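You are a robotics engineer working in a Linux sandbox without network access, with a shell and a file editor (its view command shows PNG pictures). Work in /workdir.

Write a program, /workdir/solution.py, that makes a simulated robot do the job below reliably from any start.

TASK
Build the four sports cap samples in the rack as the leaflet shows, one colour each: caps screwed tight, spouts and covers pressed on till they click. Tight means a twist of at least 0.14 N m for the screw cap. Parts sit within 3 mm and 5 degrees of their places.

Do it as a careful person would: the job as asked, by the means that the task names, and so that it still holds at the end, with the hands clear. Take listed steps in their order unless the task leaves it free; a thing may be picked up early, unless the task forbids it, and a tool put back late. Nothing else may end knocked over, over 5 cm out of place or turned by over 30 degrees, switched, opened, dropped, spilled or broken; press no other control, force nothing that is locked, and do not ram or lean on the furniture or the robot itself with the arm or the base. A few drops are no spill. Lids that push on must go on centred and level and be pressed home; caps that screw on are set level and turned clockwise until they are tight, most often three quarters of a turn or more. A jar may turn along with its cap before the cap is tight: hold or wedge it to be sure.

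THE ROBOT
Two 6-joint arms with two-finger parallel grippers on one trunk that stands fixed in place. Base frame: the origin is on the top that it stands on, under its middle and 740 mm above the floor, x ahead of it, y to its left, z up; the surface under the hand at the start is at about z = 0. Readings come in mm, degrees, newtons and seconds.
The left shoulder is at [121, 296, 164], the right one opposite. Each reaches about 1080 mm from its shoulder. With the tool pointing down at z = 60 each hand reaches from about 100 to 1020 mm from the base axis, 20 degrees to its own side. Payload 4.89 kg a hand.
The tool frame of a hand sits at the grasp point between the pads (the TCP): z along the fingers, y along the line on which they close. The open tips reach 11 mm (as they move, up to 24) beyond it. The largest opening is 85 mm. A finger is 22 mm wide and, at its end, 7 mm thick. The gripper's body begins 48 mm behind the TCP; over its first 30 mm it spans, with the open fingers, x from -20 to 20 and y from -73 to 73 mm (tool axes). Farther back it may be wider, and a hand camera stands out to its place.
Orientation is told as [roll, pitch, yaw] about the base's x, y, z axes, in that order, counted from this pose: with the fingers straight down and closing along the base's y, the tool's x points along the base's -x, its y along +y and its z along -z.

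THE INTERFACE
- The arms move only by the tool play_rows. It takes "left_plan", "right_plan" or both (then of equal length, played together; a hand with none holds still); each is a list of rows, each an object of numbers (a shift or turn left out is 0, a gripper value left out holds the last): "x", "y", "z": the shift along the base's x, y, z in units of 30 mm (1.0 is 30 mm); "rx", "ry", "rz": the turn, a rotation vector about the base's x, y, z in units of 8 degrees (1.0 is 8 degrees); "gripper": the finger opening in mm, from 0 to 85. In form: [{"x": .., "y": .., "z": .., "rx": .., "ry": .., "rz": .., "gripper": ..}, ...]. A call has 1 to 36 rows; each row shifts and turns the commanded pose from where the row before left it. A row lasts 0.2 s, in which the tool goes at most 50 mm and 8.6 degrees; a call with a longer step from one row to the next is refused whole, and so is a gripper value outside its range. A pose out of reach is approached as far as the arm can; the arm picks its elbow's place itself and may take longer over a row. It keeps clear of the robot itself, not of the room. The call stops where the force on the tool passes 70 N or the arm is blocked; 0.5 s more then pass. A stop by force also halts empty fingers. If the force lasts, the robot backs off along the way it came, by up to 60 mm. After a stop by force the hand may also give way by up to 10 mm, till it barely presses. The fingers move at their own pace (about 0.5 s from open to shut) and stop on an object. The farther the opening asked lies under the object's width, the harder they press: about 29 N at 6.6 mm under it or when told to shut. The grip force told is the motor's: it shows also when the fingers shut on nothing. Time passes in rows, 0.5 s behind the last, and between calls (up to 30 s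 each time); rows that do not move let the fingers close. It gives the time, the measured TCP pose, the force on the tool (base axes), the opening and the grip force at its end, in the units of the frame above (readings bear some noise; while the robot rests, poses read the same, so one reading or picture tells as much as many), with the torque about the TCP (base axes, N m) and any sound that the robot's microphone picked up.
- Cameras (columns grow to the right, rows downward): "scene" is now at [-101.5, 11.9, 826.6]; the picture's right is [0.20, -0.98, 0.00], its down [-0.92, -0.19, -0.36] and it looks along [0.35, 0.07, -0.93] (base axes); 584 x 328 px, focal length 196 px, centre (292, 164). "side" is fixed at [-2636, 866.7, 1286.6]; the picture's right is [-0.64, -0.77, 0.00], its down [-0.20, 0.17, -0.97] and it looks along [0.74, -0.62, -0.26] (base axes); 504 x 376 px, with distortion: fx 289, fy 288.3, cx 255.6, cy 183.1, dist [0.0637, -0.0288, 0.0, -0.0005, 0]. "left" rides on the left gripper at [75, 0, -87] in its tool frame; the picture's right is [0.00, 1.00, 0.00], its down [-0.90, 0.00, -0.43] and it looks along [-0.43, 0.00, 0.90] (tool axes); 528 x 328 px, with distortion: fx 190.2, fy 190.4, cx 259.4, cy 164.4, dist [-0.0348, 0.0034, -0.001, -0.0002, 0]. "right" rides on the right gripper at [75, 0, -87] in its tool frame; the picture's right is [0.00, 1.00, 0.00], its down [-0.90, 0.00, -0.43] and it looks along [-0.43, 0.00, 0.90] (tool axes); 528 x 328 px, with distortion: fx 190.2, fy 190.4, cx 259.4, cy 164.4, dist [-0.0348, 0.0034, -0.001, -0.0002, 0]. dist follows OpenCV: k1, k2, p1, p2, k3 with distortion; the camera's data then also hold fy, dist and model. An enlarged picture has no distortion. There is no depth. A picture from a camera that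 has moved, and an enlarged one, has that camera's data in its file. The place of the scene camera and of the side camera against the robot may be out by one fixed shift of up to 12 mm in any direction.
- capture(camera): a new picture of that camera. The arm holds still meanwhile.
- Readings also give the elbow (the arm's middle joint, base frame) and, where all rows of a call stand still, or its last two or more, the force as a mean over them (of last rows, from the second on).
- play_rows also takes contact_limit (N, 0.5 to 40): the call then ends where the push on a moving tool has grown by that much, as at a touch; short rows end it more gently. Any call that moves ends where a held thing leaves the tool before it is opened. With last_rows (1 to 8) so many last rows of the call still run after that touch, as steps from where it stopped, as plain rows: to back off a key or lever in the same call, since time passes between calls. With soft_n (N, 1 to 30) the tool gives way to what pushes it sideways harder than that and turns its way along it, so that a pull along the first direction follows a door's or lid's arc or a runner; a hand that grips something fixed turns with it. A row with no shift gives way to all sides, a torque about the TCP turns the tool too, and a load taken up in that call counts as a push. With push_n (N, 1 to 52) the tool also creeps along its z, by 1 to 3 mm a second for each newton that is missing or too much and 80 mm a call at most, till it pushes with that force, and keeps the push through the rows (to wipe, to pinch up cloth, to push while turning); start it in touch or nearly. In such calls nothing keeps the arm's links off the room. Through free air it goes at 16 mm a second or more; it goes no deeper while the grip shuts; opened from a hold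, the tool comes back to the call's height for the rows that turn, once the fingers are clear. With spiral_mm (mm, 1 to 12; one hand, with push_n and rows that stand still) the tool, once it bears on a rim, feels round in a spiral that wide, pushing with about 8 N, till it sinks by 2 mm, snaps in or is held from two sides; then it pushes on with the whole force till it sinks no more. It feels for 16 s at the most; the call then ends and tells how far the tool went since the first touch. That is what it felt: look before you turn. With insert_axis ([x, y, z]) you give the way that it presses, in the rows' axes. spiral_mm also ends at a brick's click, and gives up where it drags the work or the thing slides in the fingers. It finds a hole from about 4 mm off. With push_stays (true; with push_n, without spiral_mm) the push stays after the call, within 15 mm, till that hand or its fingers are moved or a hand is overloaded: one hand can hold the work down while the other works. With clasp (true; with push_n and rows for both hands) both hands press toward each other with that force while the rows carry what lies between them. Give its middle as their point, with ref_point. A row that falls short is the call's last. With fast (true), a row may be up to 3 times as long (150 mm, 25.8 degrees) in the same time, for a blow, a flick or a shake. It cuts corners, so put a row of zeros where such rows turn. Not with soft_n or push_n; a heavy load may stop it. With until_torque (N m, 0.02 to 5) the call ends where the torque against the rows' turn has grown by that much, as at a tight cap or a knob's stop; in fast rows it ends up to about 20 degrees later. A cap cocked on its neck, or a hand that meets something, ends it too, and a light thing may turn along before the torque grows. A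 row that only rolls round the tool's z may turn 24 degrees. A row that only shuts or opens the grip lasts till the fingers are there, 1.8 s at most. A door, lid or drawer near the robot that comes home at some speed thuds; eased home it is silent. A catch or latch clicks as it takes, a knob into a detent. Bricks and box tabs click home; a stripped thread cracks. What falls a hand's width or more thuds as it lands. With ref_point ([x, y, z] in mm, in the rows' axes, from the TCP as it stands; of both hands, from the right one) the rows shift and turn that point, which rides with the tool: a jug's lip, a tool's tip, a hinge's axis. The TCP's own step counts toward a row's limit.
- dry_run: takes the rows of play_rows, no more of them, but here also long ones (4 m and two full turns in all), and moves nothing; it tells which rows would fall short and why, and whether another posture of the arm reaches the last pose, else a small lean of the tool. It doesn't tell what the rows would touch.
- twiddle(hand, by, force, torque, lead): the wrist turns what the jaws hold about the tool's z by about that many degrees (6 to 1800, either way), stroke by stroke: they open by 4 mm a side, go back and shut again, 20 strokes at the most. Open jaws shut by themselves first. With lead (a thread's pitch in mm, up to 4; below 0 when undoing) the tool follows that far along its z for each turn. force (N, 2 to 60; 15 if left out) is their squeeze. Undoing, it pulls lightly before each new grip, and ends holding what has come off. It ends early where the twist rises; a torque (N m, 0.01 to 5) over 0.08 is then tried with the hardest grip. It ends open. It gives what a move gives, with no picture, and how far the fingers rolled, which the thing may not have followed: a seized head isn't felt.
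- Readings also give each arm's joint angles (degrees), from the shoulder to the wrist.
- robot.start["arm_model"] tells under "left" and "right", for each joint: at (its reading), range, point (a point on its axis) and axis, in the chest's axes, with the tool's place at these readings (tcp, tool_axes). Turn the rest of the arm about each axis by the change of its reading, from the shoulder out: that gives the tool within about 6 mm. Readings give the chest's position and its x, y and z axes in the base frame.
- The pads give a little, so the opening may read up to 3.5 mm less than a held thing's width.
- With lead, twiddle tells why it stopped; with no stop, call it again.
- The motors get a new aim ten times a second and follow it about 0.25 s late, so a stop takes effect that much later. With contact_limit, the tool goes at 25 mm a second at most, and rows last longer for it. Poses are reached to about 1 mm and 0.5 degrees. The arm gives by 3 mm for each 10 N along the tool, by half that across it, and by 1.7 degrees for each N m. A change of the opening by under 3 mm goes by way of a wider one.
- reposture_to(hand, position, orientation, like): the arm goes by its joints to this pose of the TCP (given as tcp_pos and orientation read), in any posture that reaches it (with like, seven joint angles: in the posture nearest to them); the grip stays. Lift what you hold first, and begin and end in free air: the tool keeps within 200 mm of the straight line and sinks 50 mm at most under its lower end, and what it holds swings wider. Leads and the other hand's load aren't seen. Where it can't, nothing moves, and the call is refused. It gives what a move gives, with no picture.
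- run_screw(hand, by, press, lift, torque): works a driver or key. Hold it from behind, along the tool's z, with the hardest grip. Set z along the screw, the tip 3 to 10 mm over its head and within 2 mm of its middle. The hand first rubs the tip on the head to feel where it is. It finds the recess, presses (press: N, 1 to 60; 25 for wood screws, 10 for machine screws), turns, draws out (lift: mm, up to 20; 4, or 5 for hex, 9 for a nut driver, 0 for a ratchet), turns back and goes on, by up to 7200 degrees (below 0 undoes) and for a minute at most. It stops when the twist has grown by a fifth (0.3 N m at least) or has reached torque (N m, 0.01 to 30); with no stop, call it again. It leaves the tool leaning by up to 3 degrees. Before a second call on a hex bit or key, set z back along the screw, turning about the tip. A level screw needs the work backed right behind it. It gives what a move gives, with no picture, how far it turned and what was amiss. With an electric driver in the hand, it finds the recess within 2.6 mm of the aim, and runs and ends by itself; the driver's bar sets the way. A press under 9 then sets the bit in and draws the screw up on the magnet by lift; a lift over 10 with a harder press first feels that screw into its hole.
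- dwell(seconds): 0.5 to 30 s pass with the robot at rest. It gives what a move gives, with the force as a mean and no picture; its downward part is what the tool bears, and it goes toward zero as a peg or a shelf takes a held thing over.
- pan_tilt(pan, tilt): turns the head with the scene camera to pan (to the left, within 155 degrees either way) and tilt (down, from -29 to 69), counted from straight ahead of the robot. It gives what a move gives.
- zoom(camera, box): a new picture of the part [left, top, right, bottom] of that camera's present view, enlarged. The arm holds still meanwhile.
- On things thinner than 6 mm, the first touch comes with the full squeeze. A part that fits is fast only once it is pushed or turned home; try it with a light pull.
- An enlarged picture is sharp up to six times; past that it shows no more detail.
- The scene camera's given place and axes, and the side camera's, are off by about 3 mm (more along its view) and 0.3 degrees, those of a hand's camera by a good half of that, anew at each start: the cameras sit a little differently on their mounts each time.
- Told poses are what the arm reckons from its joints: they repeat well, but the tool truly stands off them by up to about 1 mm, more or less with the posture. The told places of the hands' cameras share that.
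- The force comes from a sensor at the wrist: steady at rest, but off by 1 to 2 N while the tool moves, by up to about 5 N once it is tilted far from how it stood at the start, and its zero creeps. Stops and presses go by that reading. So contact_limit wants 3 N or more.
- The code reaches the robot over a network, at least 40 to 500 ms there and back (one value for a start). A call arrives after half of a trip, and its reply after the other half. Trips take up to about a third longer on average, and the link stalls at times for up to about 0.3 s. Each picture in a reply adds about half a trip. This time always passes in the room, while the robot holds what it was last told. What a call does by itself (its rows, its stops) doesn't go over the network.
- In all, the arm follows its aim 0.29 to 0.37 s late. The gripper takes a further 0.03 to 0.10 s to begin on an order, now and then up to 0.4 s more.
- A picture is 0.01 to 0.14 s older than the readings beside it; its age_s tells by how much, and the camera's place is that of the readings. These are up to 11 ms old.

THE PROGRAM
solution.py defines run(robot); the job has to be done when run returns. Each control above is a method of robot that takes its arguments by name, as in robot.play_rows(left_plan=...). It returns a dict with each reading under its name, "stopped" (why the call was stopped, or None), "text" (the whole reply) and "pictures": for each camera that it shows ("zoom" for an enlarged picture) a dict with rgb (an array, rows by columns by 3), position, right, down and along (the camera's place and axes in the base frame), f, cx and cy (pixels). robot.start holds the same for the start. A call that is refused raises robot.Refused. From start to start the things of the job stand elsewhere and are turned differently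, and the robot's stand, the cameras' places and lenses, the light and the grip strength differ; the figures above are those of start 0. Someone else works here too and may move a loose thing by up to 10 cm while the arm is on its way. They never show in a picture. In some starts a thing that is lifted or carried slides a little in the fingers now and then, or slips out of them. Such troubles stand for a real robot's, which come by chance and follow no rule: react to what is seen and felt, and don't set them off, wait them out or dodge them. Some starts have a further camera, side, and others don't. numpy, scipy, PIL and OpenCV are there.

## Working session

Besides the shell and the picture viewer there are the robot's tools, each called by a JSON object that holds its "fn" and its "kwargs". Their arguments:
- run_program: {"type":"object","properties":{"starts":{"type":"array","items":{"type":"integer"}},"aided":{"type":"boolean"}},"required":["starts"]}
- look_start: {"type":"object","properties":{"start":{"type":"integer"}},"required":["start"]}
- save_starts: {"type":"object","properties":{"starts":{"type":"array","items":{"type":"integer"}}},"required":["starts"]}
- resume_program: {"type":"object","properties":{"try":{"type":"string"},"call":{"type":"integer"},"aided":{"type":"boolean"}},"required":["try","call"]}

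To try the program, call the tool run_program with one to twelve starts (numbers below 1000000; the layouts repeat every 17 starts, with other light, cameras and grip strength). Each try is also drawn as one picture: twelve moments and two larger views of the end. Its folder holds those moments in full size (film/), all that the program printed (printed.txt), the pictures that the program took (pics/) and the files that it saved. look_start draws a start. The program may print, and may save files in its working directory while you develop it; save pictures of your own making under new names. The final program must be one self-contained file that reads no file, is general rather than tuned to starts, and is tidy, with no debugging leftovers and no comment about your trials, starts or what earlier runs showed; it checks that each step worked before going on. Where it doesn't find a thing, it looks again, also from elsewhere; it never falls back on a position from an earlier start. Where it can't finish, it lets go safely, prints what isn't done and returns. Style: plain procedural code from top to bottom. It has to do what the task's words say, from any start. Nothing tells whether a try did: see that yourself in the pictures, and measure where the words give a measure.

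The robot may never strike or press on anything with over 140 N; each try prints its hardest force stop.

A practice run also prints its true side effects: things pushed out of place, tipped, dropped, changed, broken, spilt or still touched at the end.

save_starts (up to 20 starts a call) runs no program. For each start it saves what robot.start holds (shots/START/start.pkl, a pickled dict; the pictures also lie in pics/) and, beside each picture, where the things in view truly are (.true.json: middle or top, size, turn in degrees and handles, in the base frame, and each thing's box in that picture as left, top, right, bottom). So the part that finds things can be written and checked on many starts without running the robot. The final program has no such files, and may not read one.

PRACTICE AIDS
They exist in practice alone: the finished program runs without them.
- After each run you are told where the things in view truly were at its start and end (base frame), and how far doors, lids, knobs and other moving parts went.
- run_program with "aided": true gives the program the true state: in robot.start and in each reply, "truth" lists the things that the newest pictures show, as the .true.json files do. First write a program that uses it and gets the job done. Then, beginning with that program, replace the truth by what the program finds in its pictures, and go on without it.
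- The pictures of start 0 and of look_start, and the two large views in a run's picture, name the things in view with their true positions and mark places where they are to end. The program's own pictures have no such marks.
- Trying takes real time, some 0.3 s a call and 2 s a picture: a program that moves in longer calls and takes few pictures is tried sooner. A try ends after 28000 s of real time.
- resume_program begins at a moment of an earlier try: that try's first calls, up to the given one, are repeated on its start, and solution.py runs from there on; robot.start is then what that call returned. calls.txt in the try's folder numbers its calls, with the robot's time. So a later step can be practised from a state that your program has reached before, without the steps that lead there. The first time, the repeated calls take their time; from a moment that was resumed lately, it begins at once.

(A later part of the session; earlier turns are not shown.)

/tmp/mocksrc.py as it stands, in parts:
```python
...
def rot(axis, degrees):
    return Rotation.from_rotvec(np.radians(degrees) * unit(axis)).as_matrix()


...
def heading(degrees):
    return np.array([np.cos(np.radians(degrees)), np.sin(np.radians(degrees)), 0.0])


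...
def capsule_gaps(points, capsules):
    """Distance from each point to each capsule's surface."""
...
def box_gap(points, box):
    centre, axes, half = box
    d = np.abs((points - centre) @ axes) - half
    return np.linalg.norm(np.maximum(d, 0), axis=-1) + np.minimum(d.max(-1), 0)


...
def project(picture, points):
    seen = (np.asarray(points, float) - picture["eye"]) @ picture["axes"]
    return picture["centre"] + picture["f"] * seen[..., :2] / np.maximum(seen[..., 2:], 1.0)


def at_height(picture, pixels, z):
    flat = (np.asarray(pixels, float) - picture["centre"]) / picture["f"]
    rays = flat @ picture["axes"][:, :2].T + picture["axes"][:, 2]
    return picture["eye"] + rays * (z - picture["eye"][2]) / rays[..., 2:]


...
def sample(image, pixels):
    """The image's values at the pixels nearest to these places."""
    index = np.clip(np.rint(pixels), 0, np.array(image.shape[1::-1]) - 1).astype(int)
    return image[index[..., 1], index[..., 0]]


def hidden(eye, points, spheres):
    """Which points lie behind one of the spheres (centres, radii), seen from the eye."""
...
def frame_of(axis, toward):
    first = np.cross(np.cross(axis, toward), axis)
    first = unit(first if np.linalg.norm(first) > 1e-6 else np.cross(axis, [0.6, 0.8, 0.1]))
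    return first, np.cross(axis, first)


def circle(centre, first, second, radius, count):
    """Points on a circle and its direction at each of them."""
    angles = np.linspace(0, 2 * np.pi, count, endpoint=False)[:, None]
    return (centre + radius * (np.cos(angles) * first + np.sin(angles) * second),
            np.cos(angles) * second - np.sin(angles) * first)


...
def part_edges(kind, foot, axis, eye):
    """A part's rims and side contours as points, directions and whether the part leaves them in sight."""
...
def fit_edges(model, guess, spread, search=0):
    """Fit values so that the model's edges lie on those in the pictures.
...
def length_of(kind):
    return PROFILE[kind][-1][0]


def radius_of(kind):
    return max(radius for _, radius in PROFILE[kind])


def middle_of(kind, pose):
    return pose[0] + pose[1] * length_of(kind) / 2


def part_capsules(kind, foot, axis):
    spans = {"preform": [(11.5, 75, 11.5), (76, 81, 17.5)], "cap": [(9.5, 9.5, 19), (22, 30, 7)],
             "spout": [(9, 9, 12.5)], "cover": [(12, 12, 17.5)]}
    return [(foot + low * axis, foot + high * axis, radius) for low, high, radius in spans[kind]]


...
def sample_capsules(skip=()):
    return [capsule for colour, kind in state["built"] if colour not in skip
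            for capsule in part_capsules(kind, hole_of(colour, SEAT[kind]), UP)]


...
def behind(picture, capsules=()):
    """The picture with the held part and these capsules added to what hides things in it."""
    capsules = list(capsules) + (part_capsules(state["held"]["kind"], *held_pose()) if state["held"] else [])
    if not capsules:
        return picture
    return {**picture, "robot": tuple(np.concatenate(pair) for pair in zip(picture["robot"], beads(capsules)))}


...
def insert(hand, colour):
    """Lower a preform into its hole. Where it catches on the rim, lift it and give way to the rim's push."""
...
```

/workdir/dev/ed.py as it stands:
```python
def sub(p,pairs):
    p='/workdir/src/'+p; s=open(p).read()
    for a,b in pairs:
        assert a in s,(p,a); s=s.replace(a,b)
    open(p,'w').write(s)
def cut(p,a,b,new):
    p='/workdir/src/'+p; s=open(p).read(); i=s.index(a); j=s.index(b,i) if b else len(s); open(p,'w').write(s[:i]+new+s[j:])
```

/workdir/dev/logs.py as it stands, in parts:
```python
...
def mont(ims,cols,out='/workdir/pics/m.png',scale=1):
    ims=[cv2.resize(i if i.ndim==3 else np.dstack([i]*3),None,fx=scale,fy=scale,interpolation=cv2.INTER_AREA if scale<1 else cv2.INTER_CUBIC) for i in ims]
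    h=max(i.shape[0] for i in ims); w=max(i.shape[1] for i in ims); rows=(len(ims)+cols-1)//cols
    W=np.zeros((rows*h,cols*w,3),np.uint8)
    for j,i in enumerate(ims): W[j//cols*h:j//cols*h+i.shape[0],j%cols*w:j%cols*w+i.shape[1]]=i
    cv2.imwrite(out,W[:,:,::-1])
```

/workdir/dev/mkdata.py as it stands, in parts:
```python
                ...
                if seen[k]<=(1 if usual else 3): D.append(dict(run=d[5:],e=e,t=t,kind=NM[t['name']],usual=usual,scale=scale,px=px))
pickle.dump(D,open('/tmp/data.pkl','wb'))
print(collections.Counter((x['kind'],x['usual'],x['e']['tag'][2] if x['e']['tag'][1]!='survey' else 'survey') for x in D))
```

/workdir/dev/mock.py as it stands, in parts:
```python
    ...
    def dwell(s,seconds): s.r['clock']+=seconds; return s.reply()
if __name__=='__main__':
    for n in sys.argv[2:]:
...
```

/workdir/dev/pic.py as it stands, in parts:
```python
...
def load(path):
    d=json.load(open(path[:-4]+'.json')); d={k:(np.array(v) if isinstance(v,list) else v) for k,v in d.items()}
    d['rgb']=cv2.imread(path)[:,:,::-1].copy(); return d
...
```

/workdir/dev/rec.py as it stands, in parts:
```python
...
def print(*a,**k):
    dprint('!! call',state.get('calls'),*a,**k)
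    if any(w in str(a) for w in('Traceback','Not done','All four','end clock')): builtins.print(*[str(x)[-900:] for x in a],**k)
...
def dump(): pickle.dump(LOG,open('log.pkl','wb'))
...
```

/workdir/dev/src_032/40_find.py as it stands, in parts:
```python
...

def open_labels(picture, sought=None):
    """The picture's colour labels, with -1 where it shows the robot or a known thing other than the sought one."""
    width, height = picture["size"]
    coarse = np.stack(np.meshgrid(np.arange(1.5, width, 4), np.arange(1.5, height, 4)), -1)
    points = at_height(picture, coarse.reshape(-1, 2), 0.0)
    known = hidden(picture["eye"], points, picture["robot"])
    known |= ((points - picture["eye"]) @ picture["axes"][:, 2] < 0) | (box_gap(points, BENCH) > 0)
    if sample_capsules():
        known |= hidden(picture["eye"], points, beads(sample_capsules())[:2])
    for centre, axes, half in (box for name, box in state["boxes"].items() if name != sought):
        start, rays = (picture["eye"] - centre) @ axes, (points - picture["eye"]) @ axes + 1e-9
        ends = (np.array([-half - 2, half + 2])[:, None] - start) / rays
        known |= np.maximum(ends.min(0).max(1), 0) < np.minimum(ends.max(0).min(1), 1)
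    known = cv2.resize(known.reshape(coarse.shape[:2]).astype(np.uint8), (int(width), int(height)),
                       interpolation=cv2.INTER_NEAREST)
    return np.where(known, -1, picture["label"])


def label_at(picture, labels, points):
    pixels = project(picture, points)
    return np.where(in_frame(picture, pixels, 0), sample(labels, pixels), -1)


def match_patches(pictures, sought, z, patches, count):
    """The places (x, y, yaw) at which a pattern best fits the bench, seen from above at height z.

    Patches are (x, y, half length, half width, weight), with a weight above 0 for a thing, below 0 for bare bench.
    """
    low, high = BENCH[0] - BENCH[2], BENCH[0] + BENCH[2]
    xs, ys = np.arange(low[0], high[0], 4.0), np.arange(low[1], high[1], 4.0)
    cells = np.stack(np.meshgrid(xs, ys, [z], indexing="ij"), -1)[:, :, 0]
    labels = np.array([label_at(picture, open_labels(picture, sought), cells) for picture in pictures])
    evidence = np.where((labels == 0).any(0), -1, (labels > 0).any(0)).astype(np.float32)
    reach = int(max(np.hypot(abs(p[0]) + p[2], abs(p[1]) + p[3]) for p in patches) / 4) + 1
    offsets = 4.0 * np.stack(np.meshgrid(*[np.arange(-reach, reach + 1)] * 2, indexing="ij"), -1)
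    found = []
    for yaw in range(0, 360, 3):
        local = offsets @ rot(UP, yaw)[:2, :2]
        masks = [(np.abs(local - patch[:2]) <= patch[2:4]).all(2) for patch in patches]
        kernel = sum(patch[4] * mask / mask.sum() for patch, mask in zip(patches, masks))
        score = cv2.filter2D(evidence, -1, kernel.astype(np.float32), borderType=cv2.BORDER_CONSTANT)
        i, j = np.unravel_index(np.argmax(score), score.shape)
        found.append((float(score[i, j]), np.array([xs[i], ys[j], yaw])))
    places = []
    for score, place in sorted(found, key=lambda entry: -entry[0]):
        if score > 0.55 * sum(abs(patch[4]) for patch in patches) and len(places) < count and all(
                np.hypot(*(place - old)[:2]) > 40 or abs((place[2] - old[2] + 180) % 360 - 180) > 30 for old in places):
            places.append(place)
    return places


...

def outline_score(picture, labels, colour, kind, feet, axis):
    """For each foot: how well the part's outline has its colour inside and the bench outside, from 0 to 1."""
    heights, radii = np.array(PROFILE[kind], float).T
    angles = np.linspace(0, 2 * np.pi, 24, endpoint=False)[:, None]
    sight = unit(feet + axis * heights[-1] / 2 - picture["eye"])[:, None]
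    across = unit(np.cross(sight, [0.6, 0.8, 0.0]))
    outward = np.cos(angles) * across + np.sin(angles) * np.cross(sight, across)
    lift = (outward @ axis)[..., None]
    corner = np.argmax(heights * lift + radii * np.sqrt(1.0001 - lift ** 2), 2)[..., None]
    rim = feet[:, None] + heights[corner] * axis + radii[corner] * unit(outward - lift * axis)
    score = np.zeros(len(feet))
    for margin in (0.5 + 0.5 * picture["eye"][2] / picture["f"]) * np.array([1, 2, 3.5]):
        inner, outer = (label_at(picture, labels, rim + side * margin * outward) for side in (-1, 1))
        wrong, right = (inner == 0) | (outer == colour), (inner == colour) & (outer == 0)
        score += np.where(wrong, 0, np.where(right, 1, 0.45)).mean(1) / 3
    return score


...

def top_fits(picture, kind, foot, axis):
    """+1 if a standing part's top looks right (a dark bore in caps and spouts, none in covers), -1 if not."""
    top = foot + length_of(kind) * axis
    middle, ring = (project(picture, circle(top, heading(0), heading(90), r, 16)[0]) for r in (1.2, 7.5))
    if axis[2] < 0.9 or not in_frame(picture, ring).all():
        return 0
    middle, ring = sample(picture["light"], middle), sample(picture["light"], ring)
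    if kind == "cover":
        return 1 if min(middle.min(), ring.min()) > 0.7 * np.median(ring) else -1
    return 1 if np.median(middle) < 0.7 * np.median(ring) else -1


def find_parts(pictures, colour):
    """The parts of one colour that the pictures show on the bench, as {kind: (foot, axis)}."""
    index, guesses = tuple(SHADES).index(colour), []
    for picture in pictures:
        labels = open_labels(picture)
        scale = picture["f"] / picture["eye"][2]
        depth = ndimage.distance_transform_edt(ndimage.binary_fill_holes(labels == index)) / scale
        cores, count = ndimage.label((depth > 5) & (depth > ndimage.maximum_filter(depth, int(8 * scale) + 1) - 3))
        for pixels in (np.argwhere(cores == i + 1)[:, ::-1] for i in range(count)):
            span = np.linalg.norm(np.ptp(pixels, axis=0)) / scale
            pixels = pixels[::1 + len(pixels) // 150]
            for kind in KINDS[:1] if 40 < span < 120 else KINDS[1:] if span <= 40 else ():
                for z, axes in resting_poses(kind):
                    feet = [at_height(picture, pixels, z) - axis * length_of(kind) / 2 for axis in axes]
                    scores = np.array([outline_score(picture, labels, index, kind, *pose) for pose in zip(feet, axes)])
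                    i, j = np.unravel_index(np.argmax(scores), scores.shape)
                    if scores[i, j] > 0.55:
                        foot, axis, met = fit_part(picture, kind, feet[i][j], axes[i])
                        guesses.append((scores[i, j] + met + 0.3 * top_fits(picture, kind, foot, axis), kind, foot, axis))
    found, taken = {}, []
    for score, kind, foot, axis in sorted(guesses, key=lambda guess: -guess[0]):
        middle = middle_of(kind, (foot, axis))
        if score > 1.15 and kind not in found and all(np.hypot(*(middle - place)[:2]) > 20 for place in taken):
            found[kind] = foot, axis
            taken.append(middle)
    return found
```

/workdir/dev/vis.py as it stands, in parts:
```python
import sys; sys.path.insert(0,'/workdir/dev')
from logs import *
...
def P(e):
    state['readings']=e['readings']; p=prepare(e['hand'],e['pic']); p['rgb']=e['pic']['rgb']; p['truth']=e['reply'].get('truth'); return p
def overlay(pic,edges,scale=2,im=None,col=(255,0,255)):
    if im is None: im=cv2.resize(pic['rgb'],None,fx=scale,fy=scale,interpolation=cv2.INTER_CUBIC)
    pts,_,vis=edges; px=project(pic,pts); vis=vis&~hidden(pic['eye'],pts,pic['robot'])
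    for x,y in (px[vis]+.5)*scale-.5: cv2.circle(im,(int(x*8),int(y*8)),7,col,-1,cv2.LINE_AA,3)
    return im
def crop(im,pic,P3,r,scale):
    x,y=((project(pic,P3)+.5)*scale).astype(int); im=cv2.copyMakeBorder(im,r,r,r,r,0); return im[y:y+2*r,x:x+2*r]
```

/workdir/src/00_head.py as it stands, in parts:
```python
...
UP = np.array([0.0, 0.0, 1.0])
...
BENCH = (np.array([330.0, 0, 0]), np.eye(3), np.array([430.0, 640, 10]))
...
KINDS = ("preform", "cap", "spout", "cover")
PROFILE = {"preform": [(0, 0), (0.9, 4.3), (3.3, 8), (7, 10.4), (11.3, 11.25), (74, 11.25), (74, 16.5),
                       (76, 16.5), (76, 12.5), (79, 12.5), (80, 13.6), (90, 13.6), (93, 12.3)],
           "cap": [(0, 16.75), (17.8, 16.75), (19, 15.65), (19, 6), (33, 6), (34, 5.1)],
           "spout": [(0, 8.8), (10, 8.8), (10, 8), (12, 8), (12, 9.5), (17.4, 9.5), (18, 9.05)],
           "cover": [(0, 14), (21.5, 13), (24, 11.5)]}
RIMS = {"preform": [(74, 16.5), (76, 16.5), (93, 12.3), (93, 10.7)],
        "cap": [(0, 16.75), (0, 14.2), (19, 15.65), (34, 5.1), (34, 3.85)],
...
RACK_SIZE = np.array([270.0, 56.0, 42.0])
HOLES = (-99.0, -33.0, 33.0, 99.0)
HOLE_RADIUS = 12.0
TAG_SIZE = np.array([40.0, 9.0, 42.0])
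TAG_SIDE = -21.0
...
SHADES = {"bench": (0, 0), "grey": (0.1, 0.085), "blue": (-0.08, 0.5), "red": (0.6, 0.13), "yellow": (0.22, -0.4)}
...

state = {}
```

View /workdir/pics/m.png

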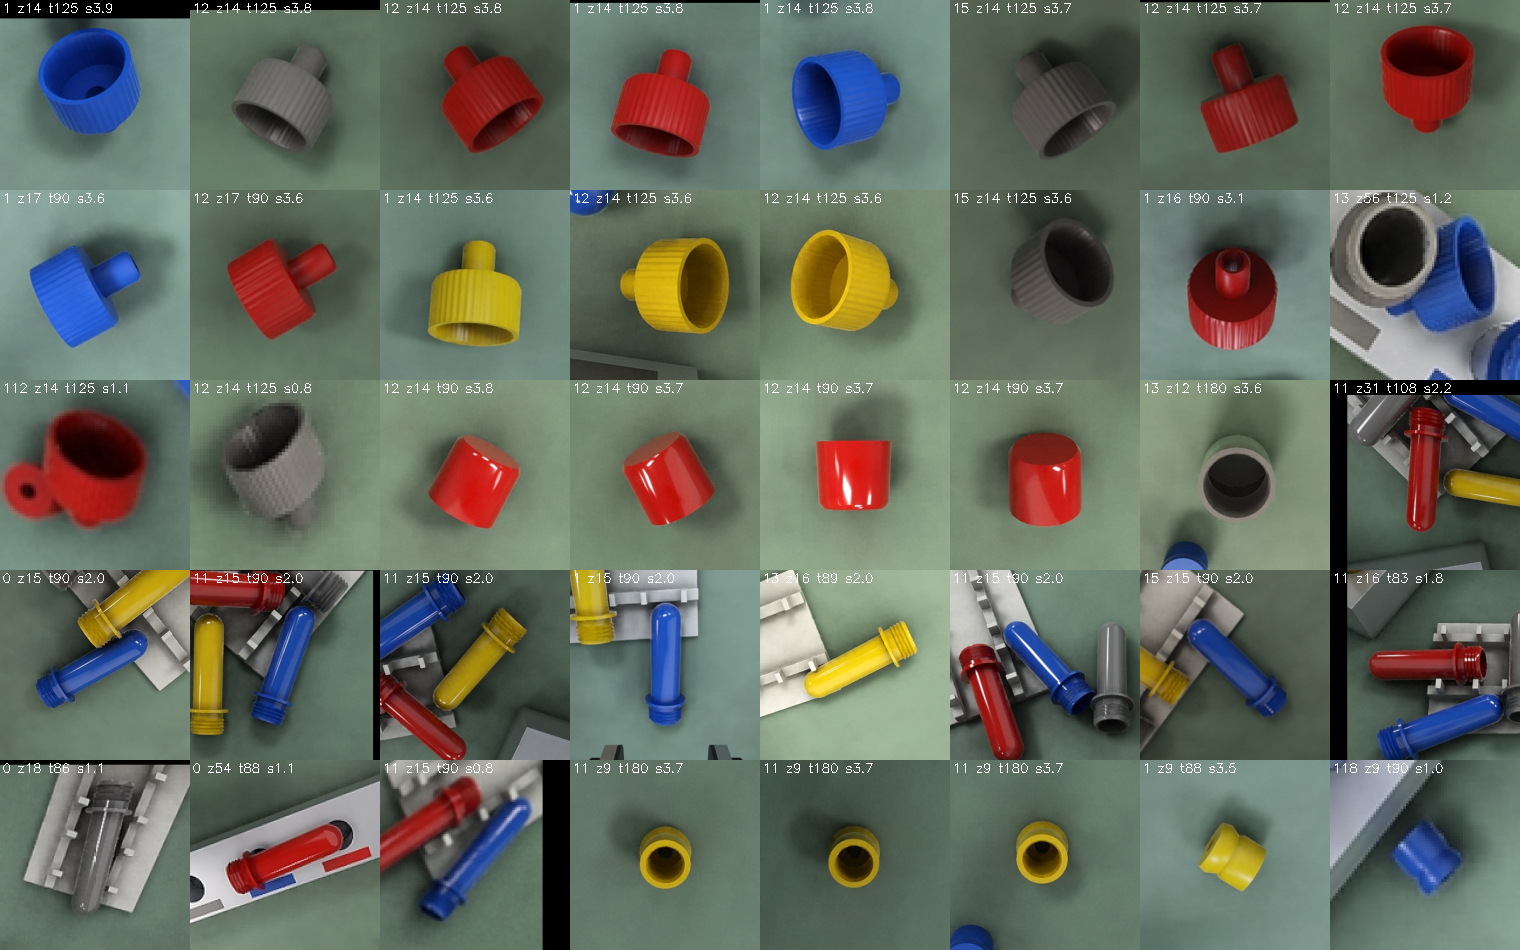

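```bash
cd /workdir; export OMP_NUM_THREADS=1 OPENBLAS_NUM_THREADS=1; cat > /tmp/e2.py <<'E'
import sys; sys.path.insert(0,'dev')
from ed import *
cut('40_find.py','def open_labels(','def label_at(','''def bench_points(picture, z):
    """Where the rays of every fourth pixel meet this height."""
    return at_height(picture, np.stack(np.meshgrid(*[np.arange(1.5, side, 4) for side in picture["size"]]), -1), z)


def full_size(picture, mask):
    return cv2.resize(mask.astype(np.float32), tuple(map(int, picture["size"]))) > 0.5


def covered(picture, boxes=(), capsules=()):
    """The pixels that show the robot, one of these things or what lies beyond the bench."""
    points = bench_points(picture, 0.0)
    shape, points = points.shape[:2], points.reshape(-1, 3)
    known = hidden(picture["eye"], points, behind(picture, capsules)["robot"])
    known |= ((points - picture["eye"]) @ picture["axes"][:, 2] < 0) | (box_gap(points, BENCH) > 0)
    for centre, axes, half in boxes:
        start, rays = (picture["eye"] - centre) @ axes, (points - picture["eye"]) @ axes + 1e-9
        ends = (np.array([-half - 2, half + 2])[:, None] - start) / rays
        known |= np.maximum(ends.min(0).max(1), 0) < np.minimum(ends.max(0).min(1), 1)
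    return full_size(picture, known.reshape(shape))


''')
sub('40_find.py',[('''    labels = np.array([label_at(picture, open_labels(picture, sought), cells) for picture in pictures])
''','''    boxes = [box for name, box in state["boxes"].items() if name != sought]
    labels = np.array([label_at(picture, np.where(covered(picture, boxes, sample_capsules()), -1, picture["label"]), cells)
                       for picture in pictures])
''')])
cut('40_find.py','def outline_score(',None,'''def evidence_for(picture, colour):
    """+1 where a loose part of this colour may show, -1 where none does, and 0 where one may be hidden."""
    own, light = picture["label"] == tuple(SHADES).index(colour), picture["light"]
    boxes = state["boxes"]
    others = [capsule for (name, kind), pose in state["loose"].items() if name == colour
              for capsule in part_capsules(kind, *pose)]
    unknown = covered(picture, [boxes[name] for name in boxes if name == "leaflet"], sample_capsules() + others)
    if "rack" in boxes:
        x, y, _ = np.moveaxis((bench_points(picture, RACK_SIZE[2]) - boxes["rack"][0]) @ boxes["rack"][1], 2, 0)
        top = full_size(picture, (np.abs(x) < RACK_SIZE[0] / 2 - 2) & (np.abs(y) < RACK_SIZE[1] / 2 - 2))
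        marks = (np.abs(x - state["holes"][colour]) < TAG_SIZE[0] / 2 + 3) & (np.abs(y - TAG_SIDE) < TAG_SIZE[1] / 2 + 3)
        sides = covered(picture, [boxes["rack"]]) & ~top
        if colour == "grey":
            marks |= np.min([np.hypot(x - hole, y) for hole in HOLES], 0) < HOLE_RADIUS + 2
            own &= ~sides & ~(top & (light > 0.72 * np.percentile(light[top] if top.any() else 0, 70)))
        unknown |= full_size(picture, marks) | (sides & ~own)
    if "cradle" in boxes and colour == "grey":
        pale = covered(picture, [boxes["cradle"]]) & ~unknown & own
        own &= ~(pale & (light > 0.72 * np.percentile(light[pale] if pale.any() else 0, 70)))
    return np.where(unknown, 0, np.where(ndimage.binary_fill_holes(own & ~unknown), 1, -1)).astype(np.float32)


def resting_poses(kind, picture, pixel):
    """The ways in which a part seen at this pixel can rest: the height of its middle and the rise of its axis."""
    lying = {"preform": [(14.3, 3.5)], "cap": [(16.75, 0), (14.0, -35)], "spout": [(9.2, 1)], "cover": [(13.5, -2)]}[kind]
    poses = lying + [(length_of(kind) / 2, rise) for rise in (90, -90) if kind != "preform"]
    near = {name: box_gap(at_height(picture, pixel, 2 * box[2][2]), box) for name, box in state["boxes"].items()}
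    ways = [(z, rise, False) for z, rise in poses]
    if near.get("rack", 99) < 15:
        ways += [(z + RACK_SIZE[2], rise, True) for z, rise in poses]
    if kind == "preform" and min(near.get("rack", 99), near.get("cradle", 99)) < 40:
        ways += [(z, rise, True) for z, rise in ((16, 0), (24, 0), (38, 0), (22, 10), (31, 20), (31, -18))]
    elif near.get("cradle", 99) < 5:
        ways += [(z + 7, rise, True) for z, rise in poses]
    return ways


def silhouette(picture, kind, foot, axis, corner, size):
    """A mask of the part as it would show in a square of the picture."""
    mask = np.zeros((size, size), np.uint8)
    heights, radii = np.array(OUTLINE[kind], float).T[:, :, None, None]
    rings = project(picture, foot + heights * axis + radii * circle(0, *frame_of(axis, UP), 1, 20)[0]) - corner
    for pair in zip(rings, rings[1:]):
        cv2.fillConvexPoly(mask, cv2.convexHull(np.rint(16 * np.concatenate(pair)).astype(np.int32)), 1, cv2.LINE_8, 4)
    return mask


def match_outline(picture, evidence, core, kind, z, axis):
    """Shift a part's outline over a core of its colour. Gives how well it fits at best, up to 1, and its foot."""
    low, high = (np.array([span.start for span in core[::-1]]), np.array([span.stop for span in core[::-1]]))
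    middle = (low + high) // 2
    centre = at_height(picture, middle, z)
    scale = picture["f"] / ((centre - picture["eye"]) @ picture["axes"][:, 2])
    half = min(int(scale * (0.55 * np.hypot(length_of(kind), 2 * radius_of(kind)) + 4)), BORDER - 1)
    inside = silhouette(picture, kind, centre - axis * length_of(kind) / 2, axis, middle - half, 2 * half + 1)
    ring = cv2.dilate(inside, cv2.getStructuringElement(cv2.MORPH_ELLIPSE, (9, 9))) - inside
    pattern = np.float32(inside / inside.sum() - ring / max(ring.sum(), 1)) / 2
    scores = cv2.matchTemplate(evidence[low[1] - half:high[1] + half, low[0] - half:high[0] + half], pattern, cv2.TM_CCORR)
    _, score, _, place = cv2.minMaxLoc(scores)
    return score, at_height(picture, low + place, z) - axis * length_of(kind) / 2


def fit_part(picture, kind, foot, axis, spread=(2.5, 2.5, 6), raised=False):
    """Shift and turn a resting part onto its edges. Gives its foot and axis, and the share of edges met.

    A raised part lies on or against something, so its height and its slope are fitted too.
    """
    middle, spread = middle_of(kind, (foot, axis)), tuple(spread) + (6, 6) * raised
    sight = (middle - picture["eye"]) / (middle - picture["eye"])[2]

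    def pose(values):
        x, y, turn, z, slope = np.r_[values, 0, 0][:5]
        turned = rot(UP, turn) @ rot(frame_of(axis, UP)[1], slope) @ axis
        return middle + [x, y, 0] + z * sight - turned * length_of(kind) / 2, turned

    values, met = fit_edges(lambda values: [(picture, *part_edges(kind, *pose(values), picture["eye"]))],
                            np.zeros(len(spread)), spread, 2)
    return *pose(values), met


def guesses_in(picture, colour):
    """All that the patches of this colour in a picture may be, as (score, kind, foot, axis)."""
    evidence = evidence_for(picture, colour)
    shrink = min(1.1 * picture["eye"][2] / picture["f"], 1.5)
    evidence = np.pad(cv2.resize(evidence, None, fx=shrink, fy=shrink, interpolation=cv2.INTER_AREA), BORDER)
    small = {**picture, "f": picture["f"] * shrink, "centre": (picture["centre"] + 0.5) * shrink - 0.5 + BORDER}
    cores = ndimage.label(ndimage.distance_transform_edt(evidence > 0) > 5 * small["f"] / picture["eye"][2])[0]
    for core in ndimage.find_objects(cores):
        matches = []
        for kind in KINDS:
            if kind == "preform" and max(span.stop - span.start for span in core) < 25 * small["f"] / picture["eye"][2]:
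                continue
            for z, rise, raised in resting_poses(kind, small, [(span.start + span.stop) / 2 for span in core[::-1]]):
                yaws = [0] if abs(rise) == 90 else range(0, 360, 5 if kind == "preform" else 12)
                axes = [np.cos(np.radians(rise)) * heading(yaw) + np.sin(np.radians(rise)) * UP for yaw in yaws]
                found = [(*match_outline(small, evidence, core, kind, z, axis), axis, kind, raised) for axis in axes]
                matches += [match for i, match in enumerate(found)
                            if match[0] >= max(found[i - 1][0], found[(i + 1) % len(found)][0])]
        matches.sort(key=lambda match: -match[0])
        for score, foot, axis, kind, raised in matches[:12]:
            if score > max(0.45, matches[0][0] - 0.2):
                foot, axis, met = fit_part(picture, kind, foot, axis, raised=raised)
                yield score + met + 0.05 * (axis[2] > 0.99) - 0.05 * raised, kind, foot, axis, score, met, raised


def find_parts(pictures, colour):
    """The parts of one colour that the pictures show besides the known ones, as {kind: (foot, axis)}."""
    found = {}
    guesses = [guess for picture in pictures for guess in guesses_in(picture, colour)]
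    state["guesses"] = guesses  #DEV
    for score, kind, foot, axis, *_ in sorted(guesses, key=lambda guess: -guess[0]):
        taken = [capsule for name, pose in found.items() for capsule in part_capsules(name, *pose)]
        if score > 1.05 and kind not in found and (not taken or capsule_gaps(middle_of(kind, (foot, axis)), taken).min() > 3):
            found[kind] = foot, axis
    return found
''')
sub('00_head.py',[('RIMS = {','''OUTLINE = {**PROFILE, "preform": [(0.9, 4.3), (4, 8.6), (11, 11.25), (74, 11.25), (75, 16.5), (77, 12.5), (93, 13.6)]}
RIMS = {'''),("state = {}","BORDER = 100\n\nstate = {}")])
E
python3 /tmp/e2.py; cat > dev/t_find.py <<'E'
import sys,time,collections; sys.path.insert(0,'/workdir/dev')
from vis import *
import multiprocessing as mp
D=pickle.load(open('/tmp/data.pkl','rb'))
def setup(x):
    e=x['e']; state.update(copy.deepcopy(e['state'])); p0=e['reply']['pictures']['zoom']; e=dict(e,pic=dict(p0,rgb=cv2.imdecode(p0['rgb'],1))); p=P(e)
    c=np.array(x['t']['centre']); r=x['scale']*8; a,b=x['px']
    lab=p['label'][int(b-r):int(b+r)+1,int(a-r):int(a+r)+1].ravel(); n=np.bincount(lab,minlength=5).astype(float); n[0]=0; n[1]*=.4; col=tuple(SHADES)[n.argmax()]
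    state['loose'].pop((col,x['kind']),None)
    return p,col,c
import copy
def one(i):
    x=D[i]; p,col,c=setup(x); t=time.time(); f=find_parts([p],col); t=time.time()-t
    G=sorted([g for g in state['guesses'] if np.hypot(*(middle_of(g[1],g[2:4])-c)[:2])<30],key=lambda g:-g[0])
    good=lambda k,po: k==x['kind'] and np.linalg.norm(middle_of(k,po)-c)<(6 if x['scale']>1.6 else 12) and abs(np.degrees(np.arccos(np.clip(po[1][2],-1,1)))-x['t']['tilt'])<12
    ok=x['kind'] in f and good(x['kind'],f[x['kind']])
    right=[g for g in G if good(g[1],g[2:4])]; wrong=[g for g in G if not good(g[1],g[2:4])]
    s=lambda g:'%s %.0f z%.0f s%.2f m%.2f'%(g[1],np.degrees(np.arccos(np.clip(g[3][2],-1,1))),middle_of(g[1],g[2:4])[2],g[4],g[5])
    tr=[np.array(u['centre']) for u in p['truth']]
    false=[(k,middle_of(k,po).round().tolist()) for k,po in f.items() if min(np.linalg.norm(middle_of(k,po)-u) for u in tr)>25]
    return dict(i=i,ok=ok,t=t,col=col,f=f,false=false,margin=(right[0][0] if right else 0)-(wrong[0][0] if wrong else 0),score=right[0][0] if right else 0,err=(middle_of(x['kind'],f[x['kind']])-c) if ok else None,
        txt='%d %s %s %s z%d t%d sc%.1f | %s | %s'%(i,x['run'][4:].replace('start',''),col,x['kind'],c[2],x['t']['tilt'],x['scale'],s(right[0]) if right else '-',s(wrong[0]) if wrong else '-'))
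if __name__=='__main__':
    sel=[i for i,x in enumerate(D) if eval(sys.argv[1])] if len(sys.argv)>1 else range(len(D))
    R=mp.Pool(2).map(one,sel,4); pickle.dump(R,open('/tmp/res.pkl','wb'))
    grp=collections.defaultdict(list)
    for r in R: x=D[r['i']]; grp[x['kind'],x['usual'],x['scale']>1.6].append(r)
    for k,g in sorted(grp.items()):
        E=np.array([r['err'] for r in g if r['ok']]+[[0,0,0]])
        print(k,'%d/%d'%(sum(r['ok'] for r in g),len(g)),'t %.1f'%np.mean([r['t'] for r in g]),'margin',np.percentile([r['margin'] for r in g if r['ok']] or [0],[0,10,50]).round(2),'score',np.percentile([r['score'] for r in g if r['ok']] or [0],[0,10,50]).round(2),'err',np.abs(E).max(0).round(1),'false',sum(len(r['false']) for r in g))
    n=0
    for r in R:
        if not r['ok'] and n<45: print(r['txt']); n+=1
E
time python3 dev/t_find.py
```

```text
('cap', False, np.False_) 48/48 t 2.2 margin [-0.17  0.1   0.24] score [1.06 1.26 1.52] err [4.7 3.4 9.4] false 8
('cap', False, np.True_) 45/48 t 0.7 margin [0.13 0.18 0.31] score [1.4  1.43 1.53] err [0.9 1.  0.8] false 0
('cap', True, np.False_) 1/1 t 0.8 margin [0.49 0.49 0.49] score [1.71 1.71 1.71] err [2.1 2.4 0. ] false 0
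('cap', True, np.True_) 72/73 t 0.7 margin [0.35 0.45 0.58] score [1.52 1.64 1.74] err [2.8 2.8 0. ] false 0
('cover', False, np.False_) 6/12 t 1.2 margin [0.25 0.26 0.37] score [1.58 1.61 1.72] err [1.3 1.9 0.5] false 0
('cover', False, np.True_) 14/15 t 0.4 margin [0.   0.05 0.34] score [1.24 1.28 1.51] err [1.7 1.4 0.5] false 0
('cover', True, np.True_) 43/43 t 0.5 margin [0.22 0.27 0.39] score [1.46 1.56 1.66] err [1.2 0.9 0. ] false 0
('preform', False, np.False_) 89/108 t 2.3 margin [-0.16  0.03  0.23] score [1.32 1.41 1.55] err [5.6 4.9 8.3] false 25
('preform', False, np.True_) 58/62 t 1.6 margin [0.01 0.05 0.39] score [1.3  1.44 1.58] err [2.7 3.8 3.9] false 5
('spout', False, np.False_) 4/5 t 0.8 margin [0.09 0.09 0.18] score [1.52 1.56 1.69] err [1.  0.7 0.2] false 0
('spout', False, np.True_) 3/10 t 0.4 margin [0.43 0.44 0.5 ] score [1.66 1.66 1.69] err [0.9 1.1 0.2] false 0
('spout', True, np.False_) 0/1 t 0.0 margin [0. 0. 0.] score [0. 0. 0.] err [0 0 0] false 0
('spout', True, np.True_) 59/60 t 0.5 margin [0.31 0.44 0.61] score [1.66 1.74 1.85] err [1.6 0.9 0. ] false 0
166 0 blue preform z14 t87 sc0.8 | - | spout 0 z9 s0.58 m0.80
170 0 grey preform z18 t86 sc0.9 | - | cap 125 z14 s0.48 m0.48
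171 0 grey preform z18 t86 sc0.9 | - | cover 92 z14 s0.51 m0.55
172 0 grey preform z18 t86 sc0.7 | - | cap 110 z13 s0.47 m0.61
173 0 grey preform z18 t86 sc0.8 | - | cover 92 z13 s0.56 m0.52
174 0 grey preform z18 t86 sc0.8 | - | cover 79 z22 s0.51 m0.60
175 0 grey preform z18 t86 sc1.1 | - | cap 90 z17 s0.52 m0.55
178 1 blue preform z15 t90 sc1.0 | preform 89 z16 s0.88 m0.76 | preform 103 z20 s0.90 m0.74
186 1 blue spout z9 t0 sc1.4 | - | -
195 1 red preform z14 t87 sc0.6 | - | -
199 1 red preform z14 t87 sc0.6 | - | -
232 11 red preform z31 t107 sc0.9 | preform 99 z26 s0.60 m0.67 | preform 106 z19 s0.61 m0.74
233 11 red preform z31 t107 sc0.8 | - | preform 85 z38 s0.68 m0.69
234 11 red preform z31 t107 sc0.7 | - | preform 79 z26 s0.66 m0.74
241 11 red preform z31 t108 sc0.9 | preform 100 z27 s0.61 m0.64 | preform 106 z19 s0.62 m0.69
252 11 yellow preform z15 t90 sc2.0 | preform 86 z14 s0.83 m0.51 | preform 93 z23 s0.83 m0.81
256 11 red preform z16 t83 sc1.8 | preform 83 z15 s0.91 m0.67 | preform 85 z22 s0.84 m0.76
280 11 blue preform z15 t90 sc0.8 | preform 92 z6 s0.86 m0.78 | preform 92 z4 s0.85 m0.79
282 11 yellow spout z9 t180 sc0.6 | spout 180 z9 s0.69 m0.61 | spout 0 z9 s0.70 m0.70
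288 11 yellow spout z9 t180 sc3.5 | spout 180 z9 s0.95 m0.60 | spout 0 z9 s0.93 m0.59
289 11 yellow spout z9 t180 sc3.7 | spout 180 z9 s0.92 m0.54 | spout 0 z9 s0.90 m0.62
290 11 yellow spout z9 t180 sc3.7 | spout 180 z9 s0.94 m0.53 | spout 0 z9 s0.92 m0.63
291 11 yellow spout z9 t180 sc3.7 | spout 180 z9 s0.95 m0.62 | spout 0 z9 s0.93 m0.62
293 11 yellow spout z9 t180 sc3.5 | spout 180 z9 s0.93 m0.62 | spout 0 z9 s0.92 m0.60
294 11 yellow spout z9 t180 sc3.7 | spout 180 z9 s0.93 m0.52 | spout 0 z9 s0.92 m0.63
295 11 yellow spout z9 t180 sc3.7 | spout 180 z9 s0.94 m0.60 | spout 0 z9 s0.93 m0.65
303 12 blue preform z14 t87 sc1.0 | preform 94 z25 s0.74 m0.76 | preform 93 z29 s0.82 m0.78
314 12 yellow preform z14 t87 sc0.9 | - | cover 0 z12 s0.61 m0.40
351 12 grey cap z14 t125 sc3.8 | cap 125 z14 s0.89 m0.34 | cap 90 z17 s0.89 m0.45
363 12 grey cap z17 t0 sc3.6 | - | -
406 13 red preform z14 t87 sc2.0 | - | cap 90 z17 s0.72 m0.48
433 13 grey spout z9 t0 sc3.5 | - | -
438 13 grey cover z12 t180 sc0.9 | cover 180 z12 s0.80 m0.52 | cover 0 z12 s0.78 m0.64
440 13 grey cover z12 t180 sc0.9 | cover 180 z12 s0.77 m0.38 | cover 0 z12 s0.76 m0.54
441 13 grey cover z12 t180 sc1.0 | cover 180 z12 s0.91 m0.47 | cover 0 z12 s0.88 m0.51
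442 13 grey cover z12 t180 sc3.5 | cover 180 z12 s0.83 m0.42 | cover 0 z12 s0.82 m0.40
444 13 grey cover z12 t180 sc0.8 | cover 180 z12 s0.84 m0.49 | cover 0 z12 s0.83 m0.56
445 13 grey cover z12 t180 sc0.8 | cover 180 z12 s0.90 m0.54 | cover 0 z12 s0.90 m0.51
446 13 grey cover z12 t180 sc0.6 | cover 180 z12 s0.75 m0.46 | cover 0 z12 s0.75 m0.58
450 15 blue preform z15 t90 sc1.0 | preform 90 z15 s0.85 m0.71 | preform 104 z19 s0.84 m0.73
468 15 grey preform z14 t87 sc0.9 | - | preform 92 z31 s0.56 m0.64
469 15 grey preform z14 t87 sc2.0 | preform 86 z14 s0.65 m0.71 | preform 87 z20 s0.65 m0.81
475 15 grey cap z14 t125 sc3.5 | cap 125 z14 s0.89 m0.39 | cap 90 z17 s0.88 m0.42
478 15 grey cap z14 t125 sc3.1 | - | cap 0 z17 s0.68 m0.29
real	5m18.534s
user	10m14.182s
sys	0m9.156s
```

```bash
cd /workdir; export OMP_NUM_THREADS=1 OPENBLAS_NUM_THREADS=1; cat > dev/t_show.py <<'E'
import sys; sys.path.insert(0,'/workdir/dev')
from t_find import *
ims=[]
for i in map(int,sys.argv[1:]):
    x=D[i]; p,col,c=setup(x); ev=evidence_for(p,col); f=find_parts([p],col); r=int(x['scale']*(70 if x['kind']=='preform' else 30)); k=125/r
    im=cv2.resize(p['rgb'],None,fx=k,fy=k,interpolation=cv2.INTER_CUBIC)
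    for kind,po in f.items(): overlay(p,part_edges(kind,*po,p['eye']),k,im)
    im=crop(im,p,c,125,k).copy(); cv2.putText(im,'%d %s'%(i,col),(2,12),0,.5,(255,255,255))
    ims+=[im,crop(cv2.resize(np.uint8(127*(ev+1)),None,fx=k,fy=k,interpolation=cv2.INTER_NEAREST),p,c,125,k)]
mont(ims,6)
E
python3 dev/t_show.py 166 175 186 195 289 351 363 406 433 442 469 478
```

```text
(no output)
```

View /workdir/pics/m.png

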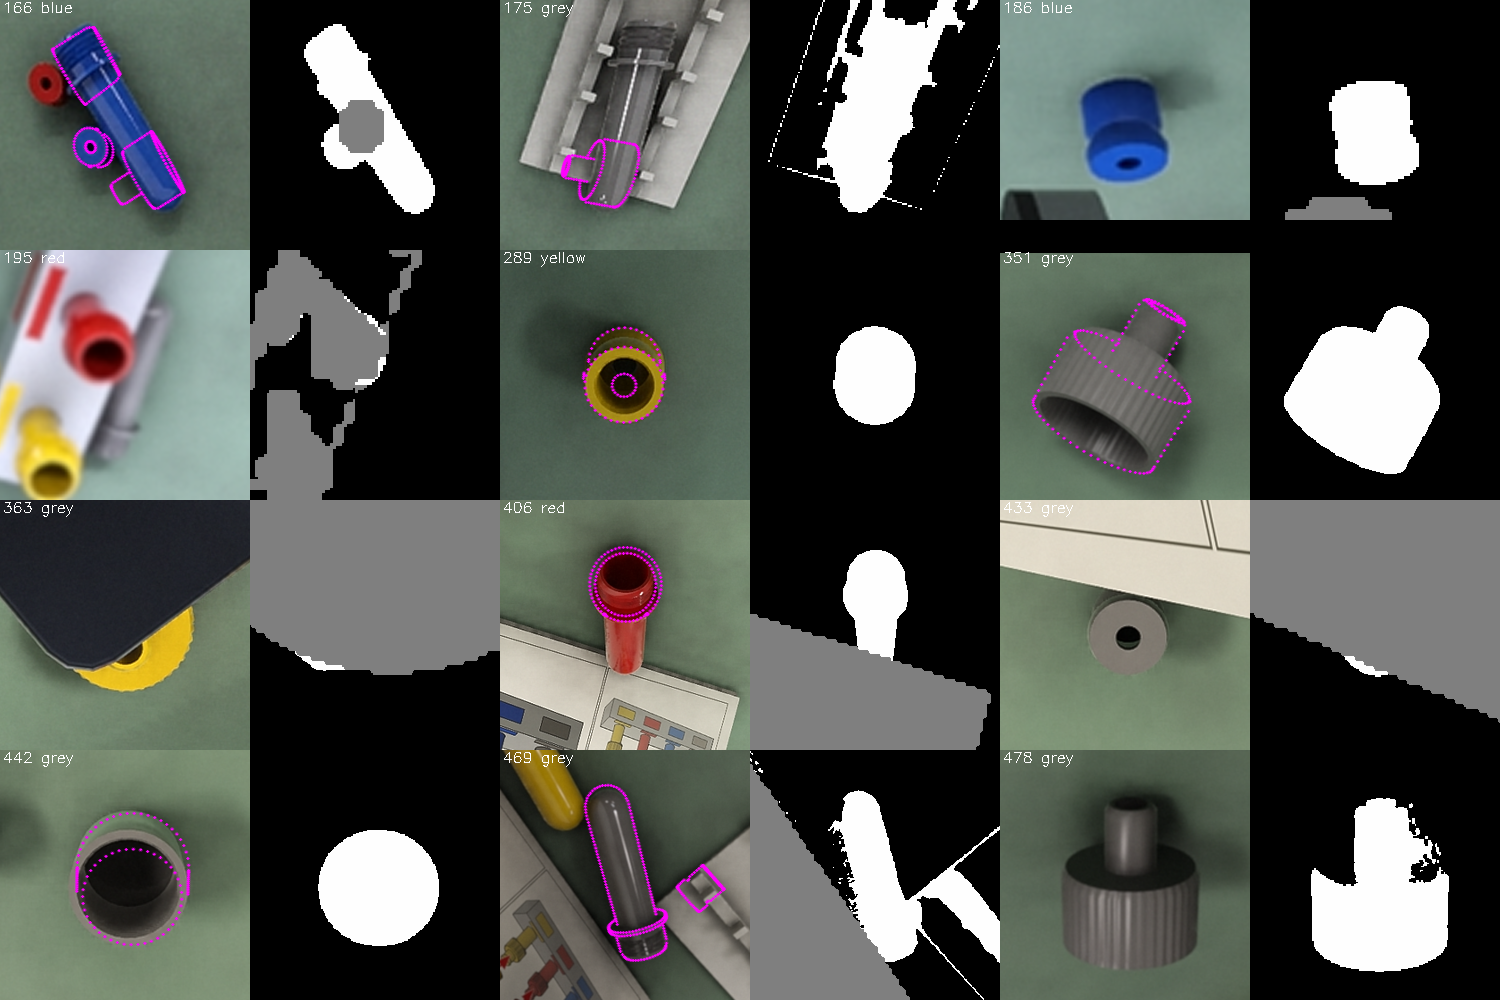

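```bash
cd /workdir; export OMP_NUM_THREADS=1 OPENBLAS_NUM_THREADS=1; cat > /tmp/e3.py <<'E'
import sys; sys.path.insert(0,'dev')
from ed import *
cut('40_find.py','def evidence_for(','def resting_poses','''def evidence_for(picture, colour):
    """+1 where a loose part of this colour may show, -1 where none does, and 0 where one may be hidden."""
    own, light, boxes = picture["label"] == tuple(SHADES).index(colour), picture["light"], state["boxes"]
    cradled = part_capsules("preform", *state["loose"][colour, "preform"]) if colour in state["slots"] else []
    drawings = [(centre - 40 * axes[:, 0], axes, half - (45, 25, 15)) for name, (centre, axes, half) in boxes.items()
                if name == "leaflet"]
    unknown = covered(picture, drawings, sample_capsules() + cradled)
    if "rack" in boxes:
        x, y, _ = np.moveaxis((bench_points(picture, RACK_SIZE[2]) - boxes["rack"][0]) @ boxes["rack"][1], 2, 0)
        marks = (np.abs(x - state["holes"][colour]) < TAG_SIZE[0] / 2 + 3) & (np.abs(y - TAG_SIDE) < TAG_SIZE[1] / 2 + 3)
        top = full_size(picture, (np.abs(x) < RACK_SIZE[0] / 2 - 2) & (np.abs(y) < RACK_SIZE[1] / 2 - 2))
        sides = covered(picture, [boxes["rack"]]) & ~top
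        if colour == "grey":
            marks |= np.min([np.hypot(x - hole, y) for hole in HOLES], 0) < HOLE_RADIUS + 2
        unknown |= full_size(picture, marks) | (sides & (~own | (colour == "grey")))
    # The white rack, cradle and leaflet have the shade of the grey parts, but are paler.
    for box in boxes.values() if colour == "grey" else ():
        region = covered(picture, [box]) & own & ~unknown
        if region.any():
            own &= ~(region & (light > 0.72 * np.percentile(light[region], 70)))
    own = ndimage.binary_fill_holes(own & ~unknown)
    return np.float32(np.where(own, 1, np.where(unknown | (light < 0.35 * np.median(light)), 0, -1)) * ~unknown)


''')
cut('40_find.py','def guesses_in(',None,'''def top_fits(picture, kind, foot, axis):
    """For a standing spout or cover: +1 if it is closed on top when upright and hollow when upside down, else -1."""
    if kind not in ("spout", "cover") or abs(axis[2]) < 0.9:
        return 0
    top = foot + length_of(kind) * axis * (axis[2] > 0)
    inner, rim = (sample(picture["light"], project(picture, circle(top, heading(0), heading(90), radius, 24)[0]))
                  for radius in (4.8, min(radius_of(kind) - 0.7, 7.6 if kind == "spout" else 99)))
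    return 1 if (np.median(inner) < 0.6 * np.percentile(rim, 80)) == (axis[2] < 0) else -1


def guesses_in(picture, colour, kinds):
    """All that the patches of this colour in a picture may be, as (score, kind, foot, axis)."""
    def scale_of(view, pixels):
        return view["f"] / ((at_height(view, pixels, 15.0) - view["eye"]) @ view["axes"][:, 2])

    shrink = np.clip(1.2 / scale_of(picture, picture["size"] / 2), 0.2, 1.5)
    evidence = np.pad(cv2.resize(evidence_for(picture, colour), None, fx=shrink, fy=shrink, interpolation=cv2.INTER_AREA),
                      BORDER)
    small = {**picture, "f": picture["f"] * shrink, "centre": (picture["centre"] + 0.5) * shrink - 0.5 + BORDER}
    scale = scale_of(small, np.moveaxis(np.indices(evidence.shape)[::-1], 0, 2))
    for core in ndimage.find_objects(ndimage.label(ndimage.distance_transform_edt(evidence > 0) > 5 * np.abs(scale))[0]):
        pixel, matches = [(span.start + span.stop) / 2 for span in core[::-1]], []
        for kind in kinds:
            found = []
            if kind == "preform" and max(scale[core].shape) < 20 * scale[core].mean():
                continue
            for z, rise, raised in resting_poses(kind, small, pixel):
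                yaws = [0] if abs(rise) == 90 else range(0, 360, 5 if kind == "preform" else 12)
                axes = [np.cos(np.radians(rise)) * heading(yaw) + np.sin(np.radians(rise)) * UP for yaw in yaws]
                ring = [(*match_outline(small, evidence, core, kind, z, axis), axis, kind, raised) for axis in axes]
                found += [match for i, match in enumerate(ring)
                          if match[0] >= max(ring[i - 1][0], ring[(i + 1) % len(ring)][0])]
            matches += sorted(found, key=lambda match: -match[0])[:6]
        least = max([0.45] + [match[0] - 0.2 for match in matches])
        for score, foot, axis, kind, raised in (match for match in matches if match[0] > least):
            foot, axis, met = fit_part(picture, kind, foot, axis, raised=raised)
            prior = 0.05 * (axis[2] > 0.99) - 0.08 * raised + 0.15 * min(top_fits(picture, kind, foot, axis), 0) * 2
            yield score + met + prior, kind, foot, axis, score, met, raised


def find_parts(pictures, colour):
    """The loose parts of one colour that the pictures show, as {kind: (foot, axis)}."""
    held = state["held"] and state["held"]["colour"] == colour and state["held"]["kind"]
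    kinds = [kind for kind in KINDS[colour in state["slots"]:] if (colour, kind) not in state["built"] and kind != held]
    guesses, found = [guess for picture in pictures for guess in guesses_in(picture, colour, kinds)], {}
    state["guesses"] = guesses  #DEV
    for score, kind, foot, axis, *_ in sorted(guesses, key=lambda guess: -guess[0]):
        taken = [capsule for name, pose in found.items() for capsule in part_capsules(name, *pose)]
        if score > 1.1 and kind not in found and (not taken or capsule_gaps(middle_of(kind, (foot, axis)), taken).min() > 3):
            found[kind] = foot, axis
    return found
''')
s=open('dev/t_find.py').read()
s=s.replace("    state['loose'].pop((col,x['kind']),None)\n","    state['loose'].pop((col,x['kind']),None); state['held']=None\n    if x['kind']=='preform': state['slots'].pop(col,None)\n    state['slots']={c:v for c,v in state['slots'].items() if (c,'preform') in state['loose']}\n")
open('dev/t_find.py','w').write(s)
E
python3 /tmp/e3.py; cat > dev/t_show2.py <<'E'
# best right-kind guesses side by side
import sys; sys.path.insert(0,'/workdir/dev')
from t_find import *
ims=[]
for i in map(int,sys.argv[1:]):
    x=D[i]; p,col,c=setup(x); f=find_parts([p],col); r=int(x['scale']*(65 if x['kind']=='preform' else 27)); k=150/r
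    G=sorted([g for g in state['guesses'] if np.hypot(*(middle_of(g[1],g[2:4])-c)[:2])<30],key=lambda g:-g[0])
    right=[g for g in G if g[1]==x['kind'] and abs(np.degrees(np.arccos(np.clip(g[3][2],-1,1)))-x['t']['tilt'])<12]
    for g in right[:1]:
        im=cv2.resize(p['rgb'],None,fx=k,fy=k,interpolation=cv2.INTER_CUBIC); overlay(p,part_edges(*g[1:4],p['eye']),k,im,(0,255,255))
        im=crop(im,p,c,150,k).copy(); cv2.putText(im,'%d s%.2f m%.2f'%(i,g[4],g[5]),(2,12),0,.5,(255,255,255)); ims.append(im)
mont(ims,5)
E
python3 dev/t_show2.py 351 475 478 289 442 $(python3 -c "
import pickle; D=pickle.load(open('/tmp/data.pkl','rb')); a=[i for i,x in enumerate(D) if x['kind']=='cap' and x['scale']>3 and x['t']['tilt']>100]; b=[i for i,x in enumerate(D) if x['kind']=='cover' and x['scale']>3 and x['t']['tilt']==90]; print(*a[::12][:3],*b[::6][:2])")
```

```text
(no output)
```

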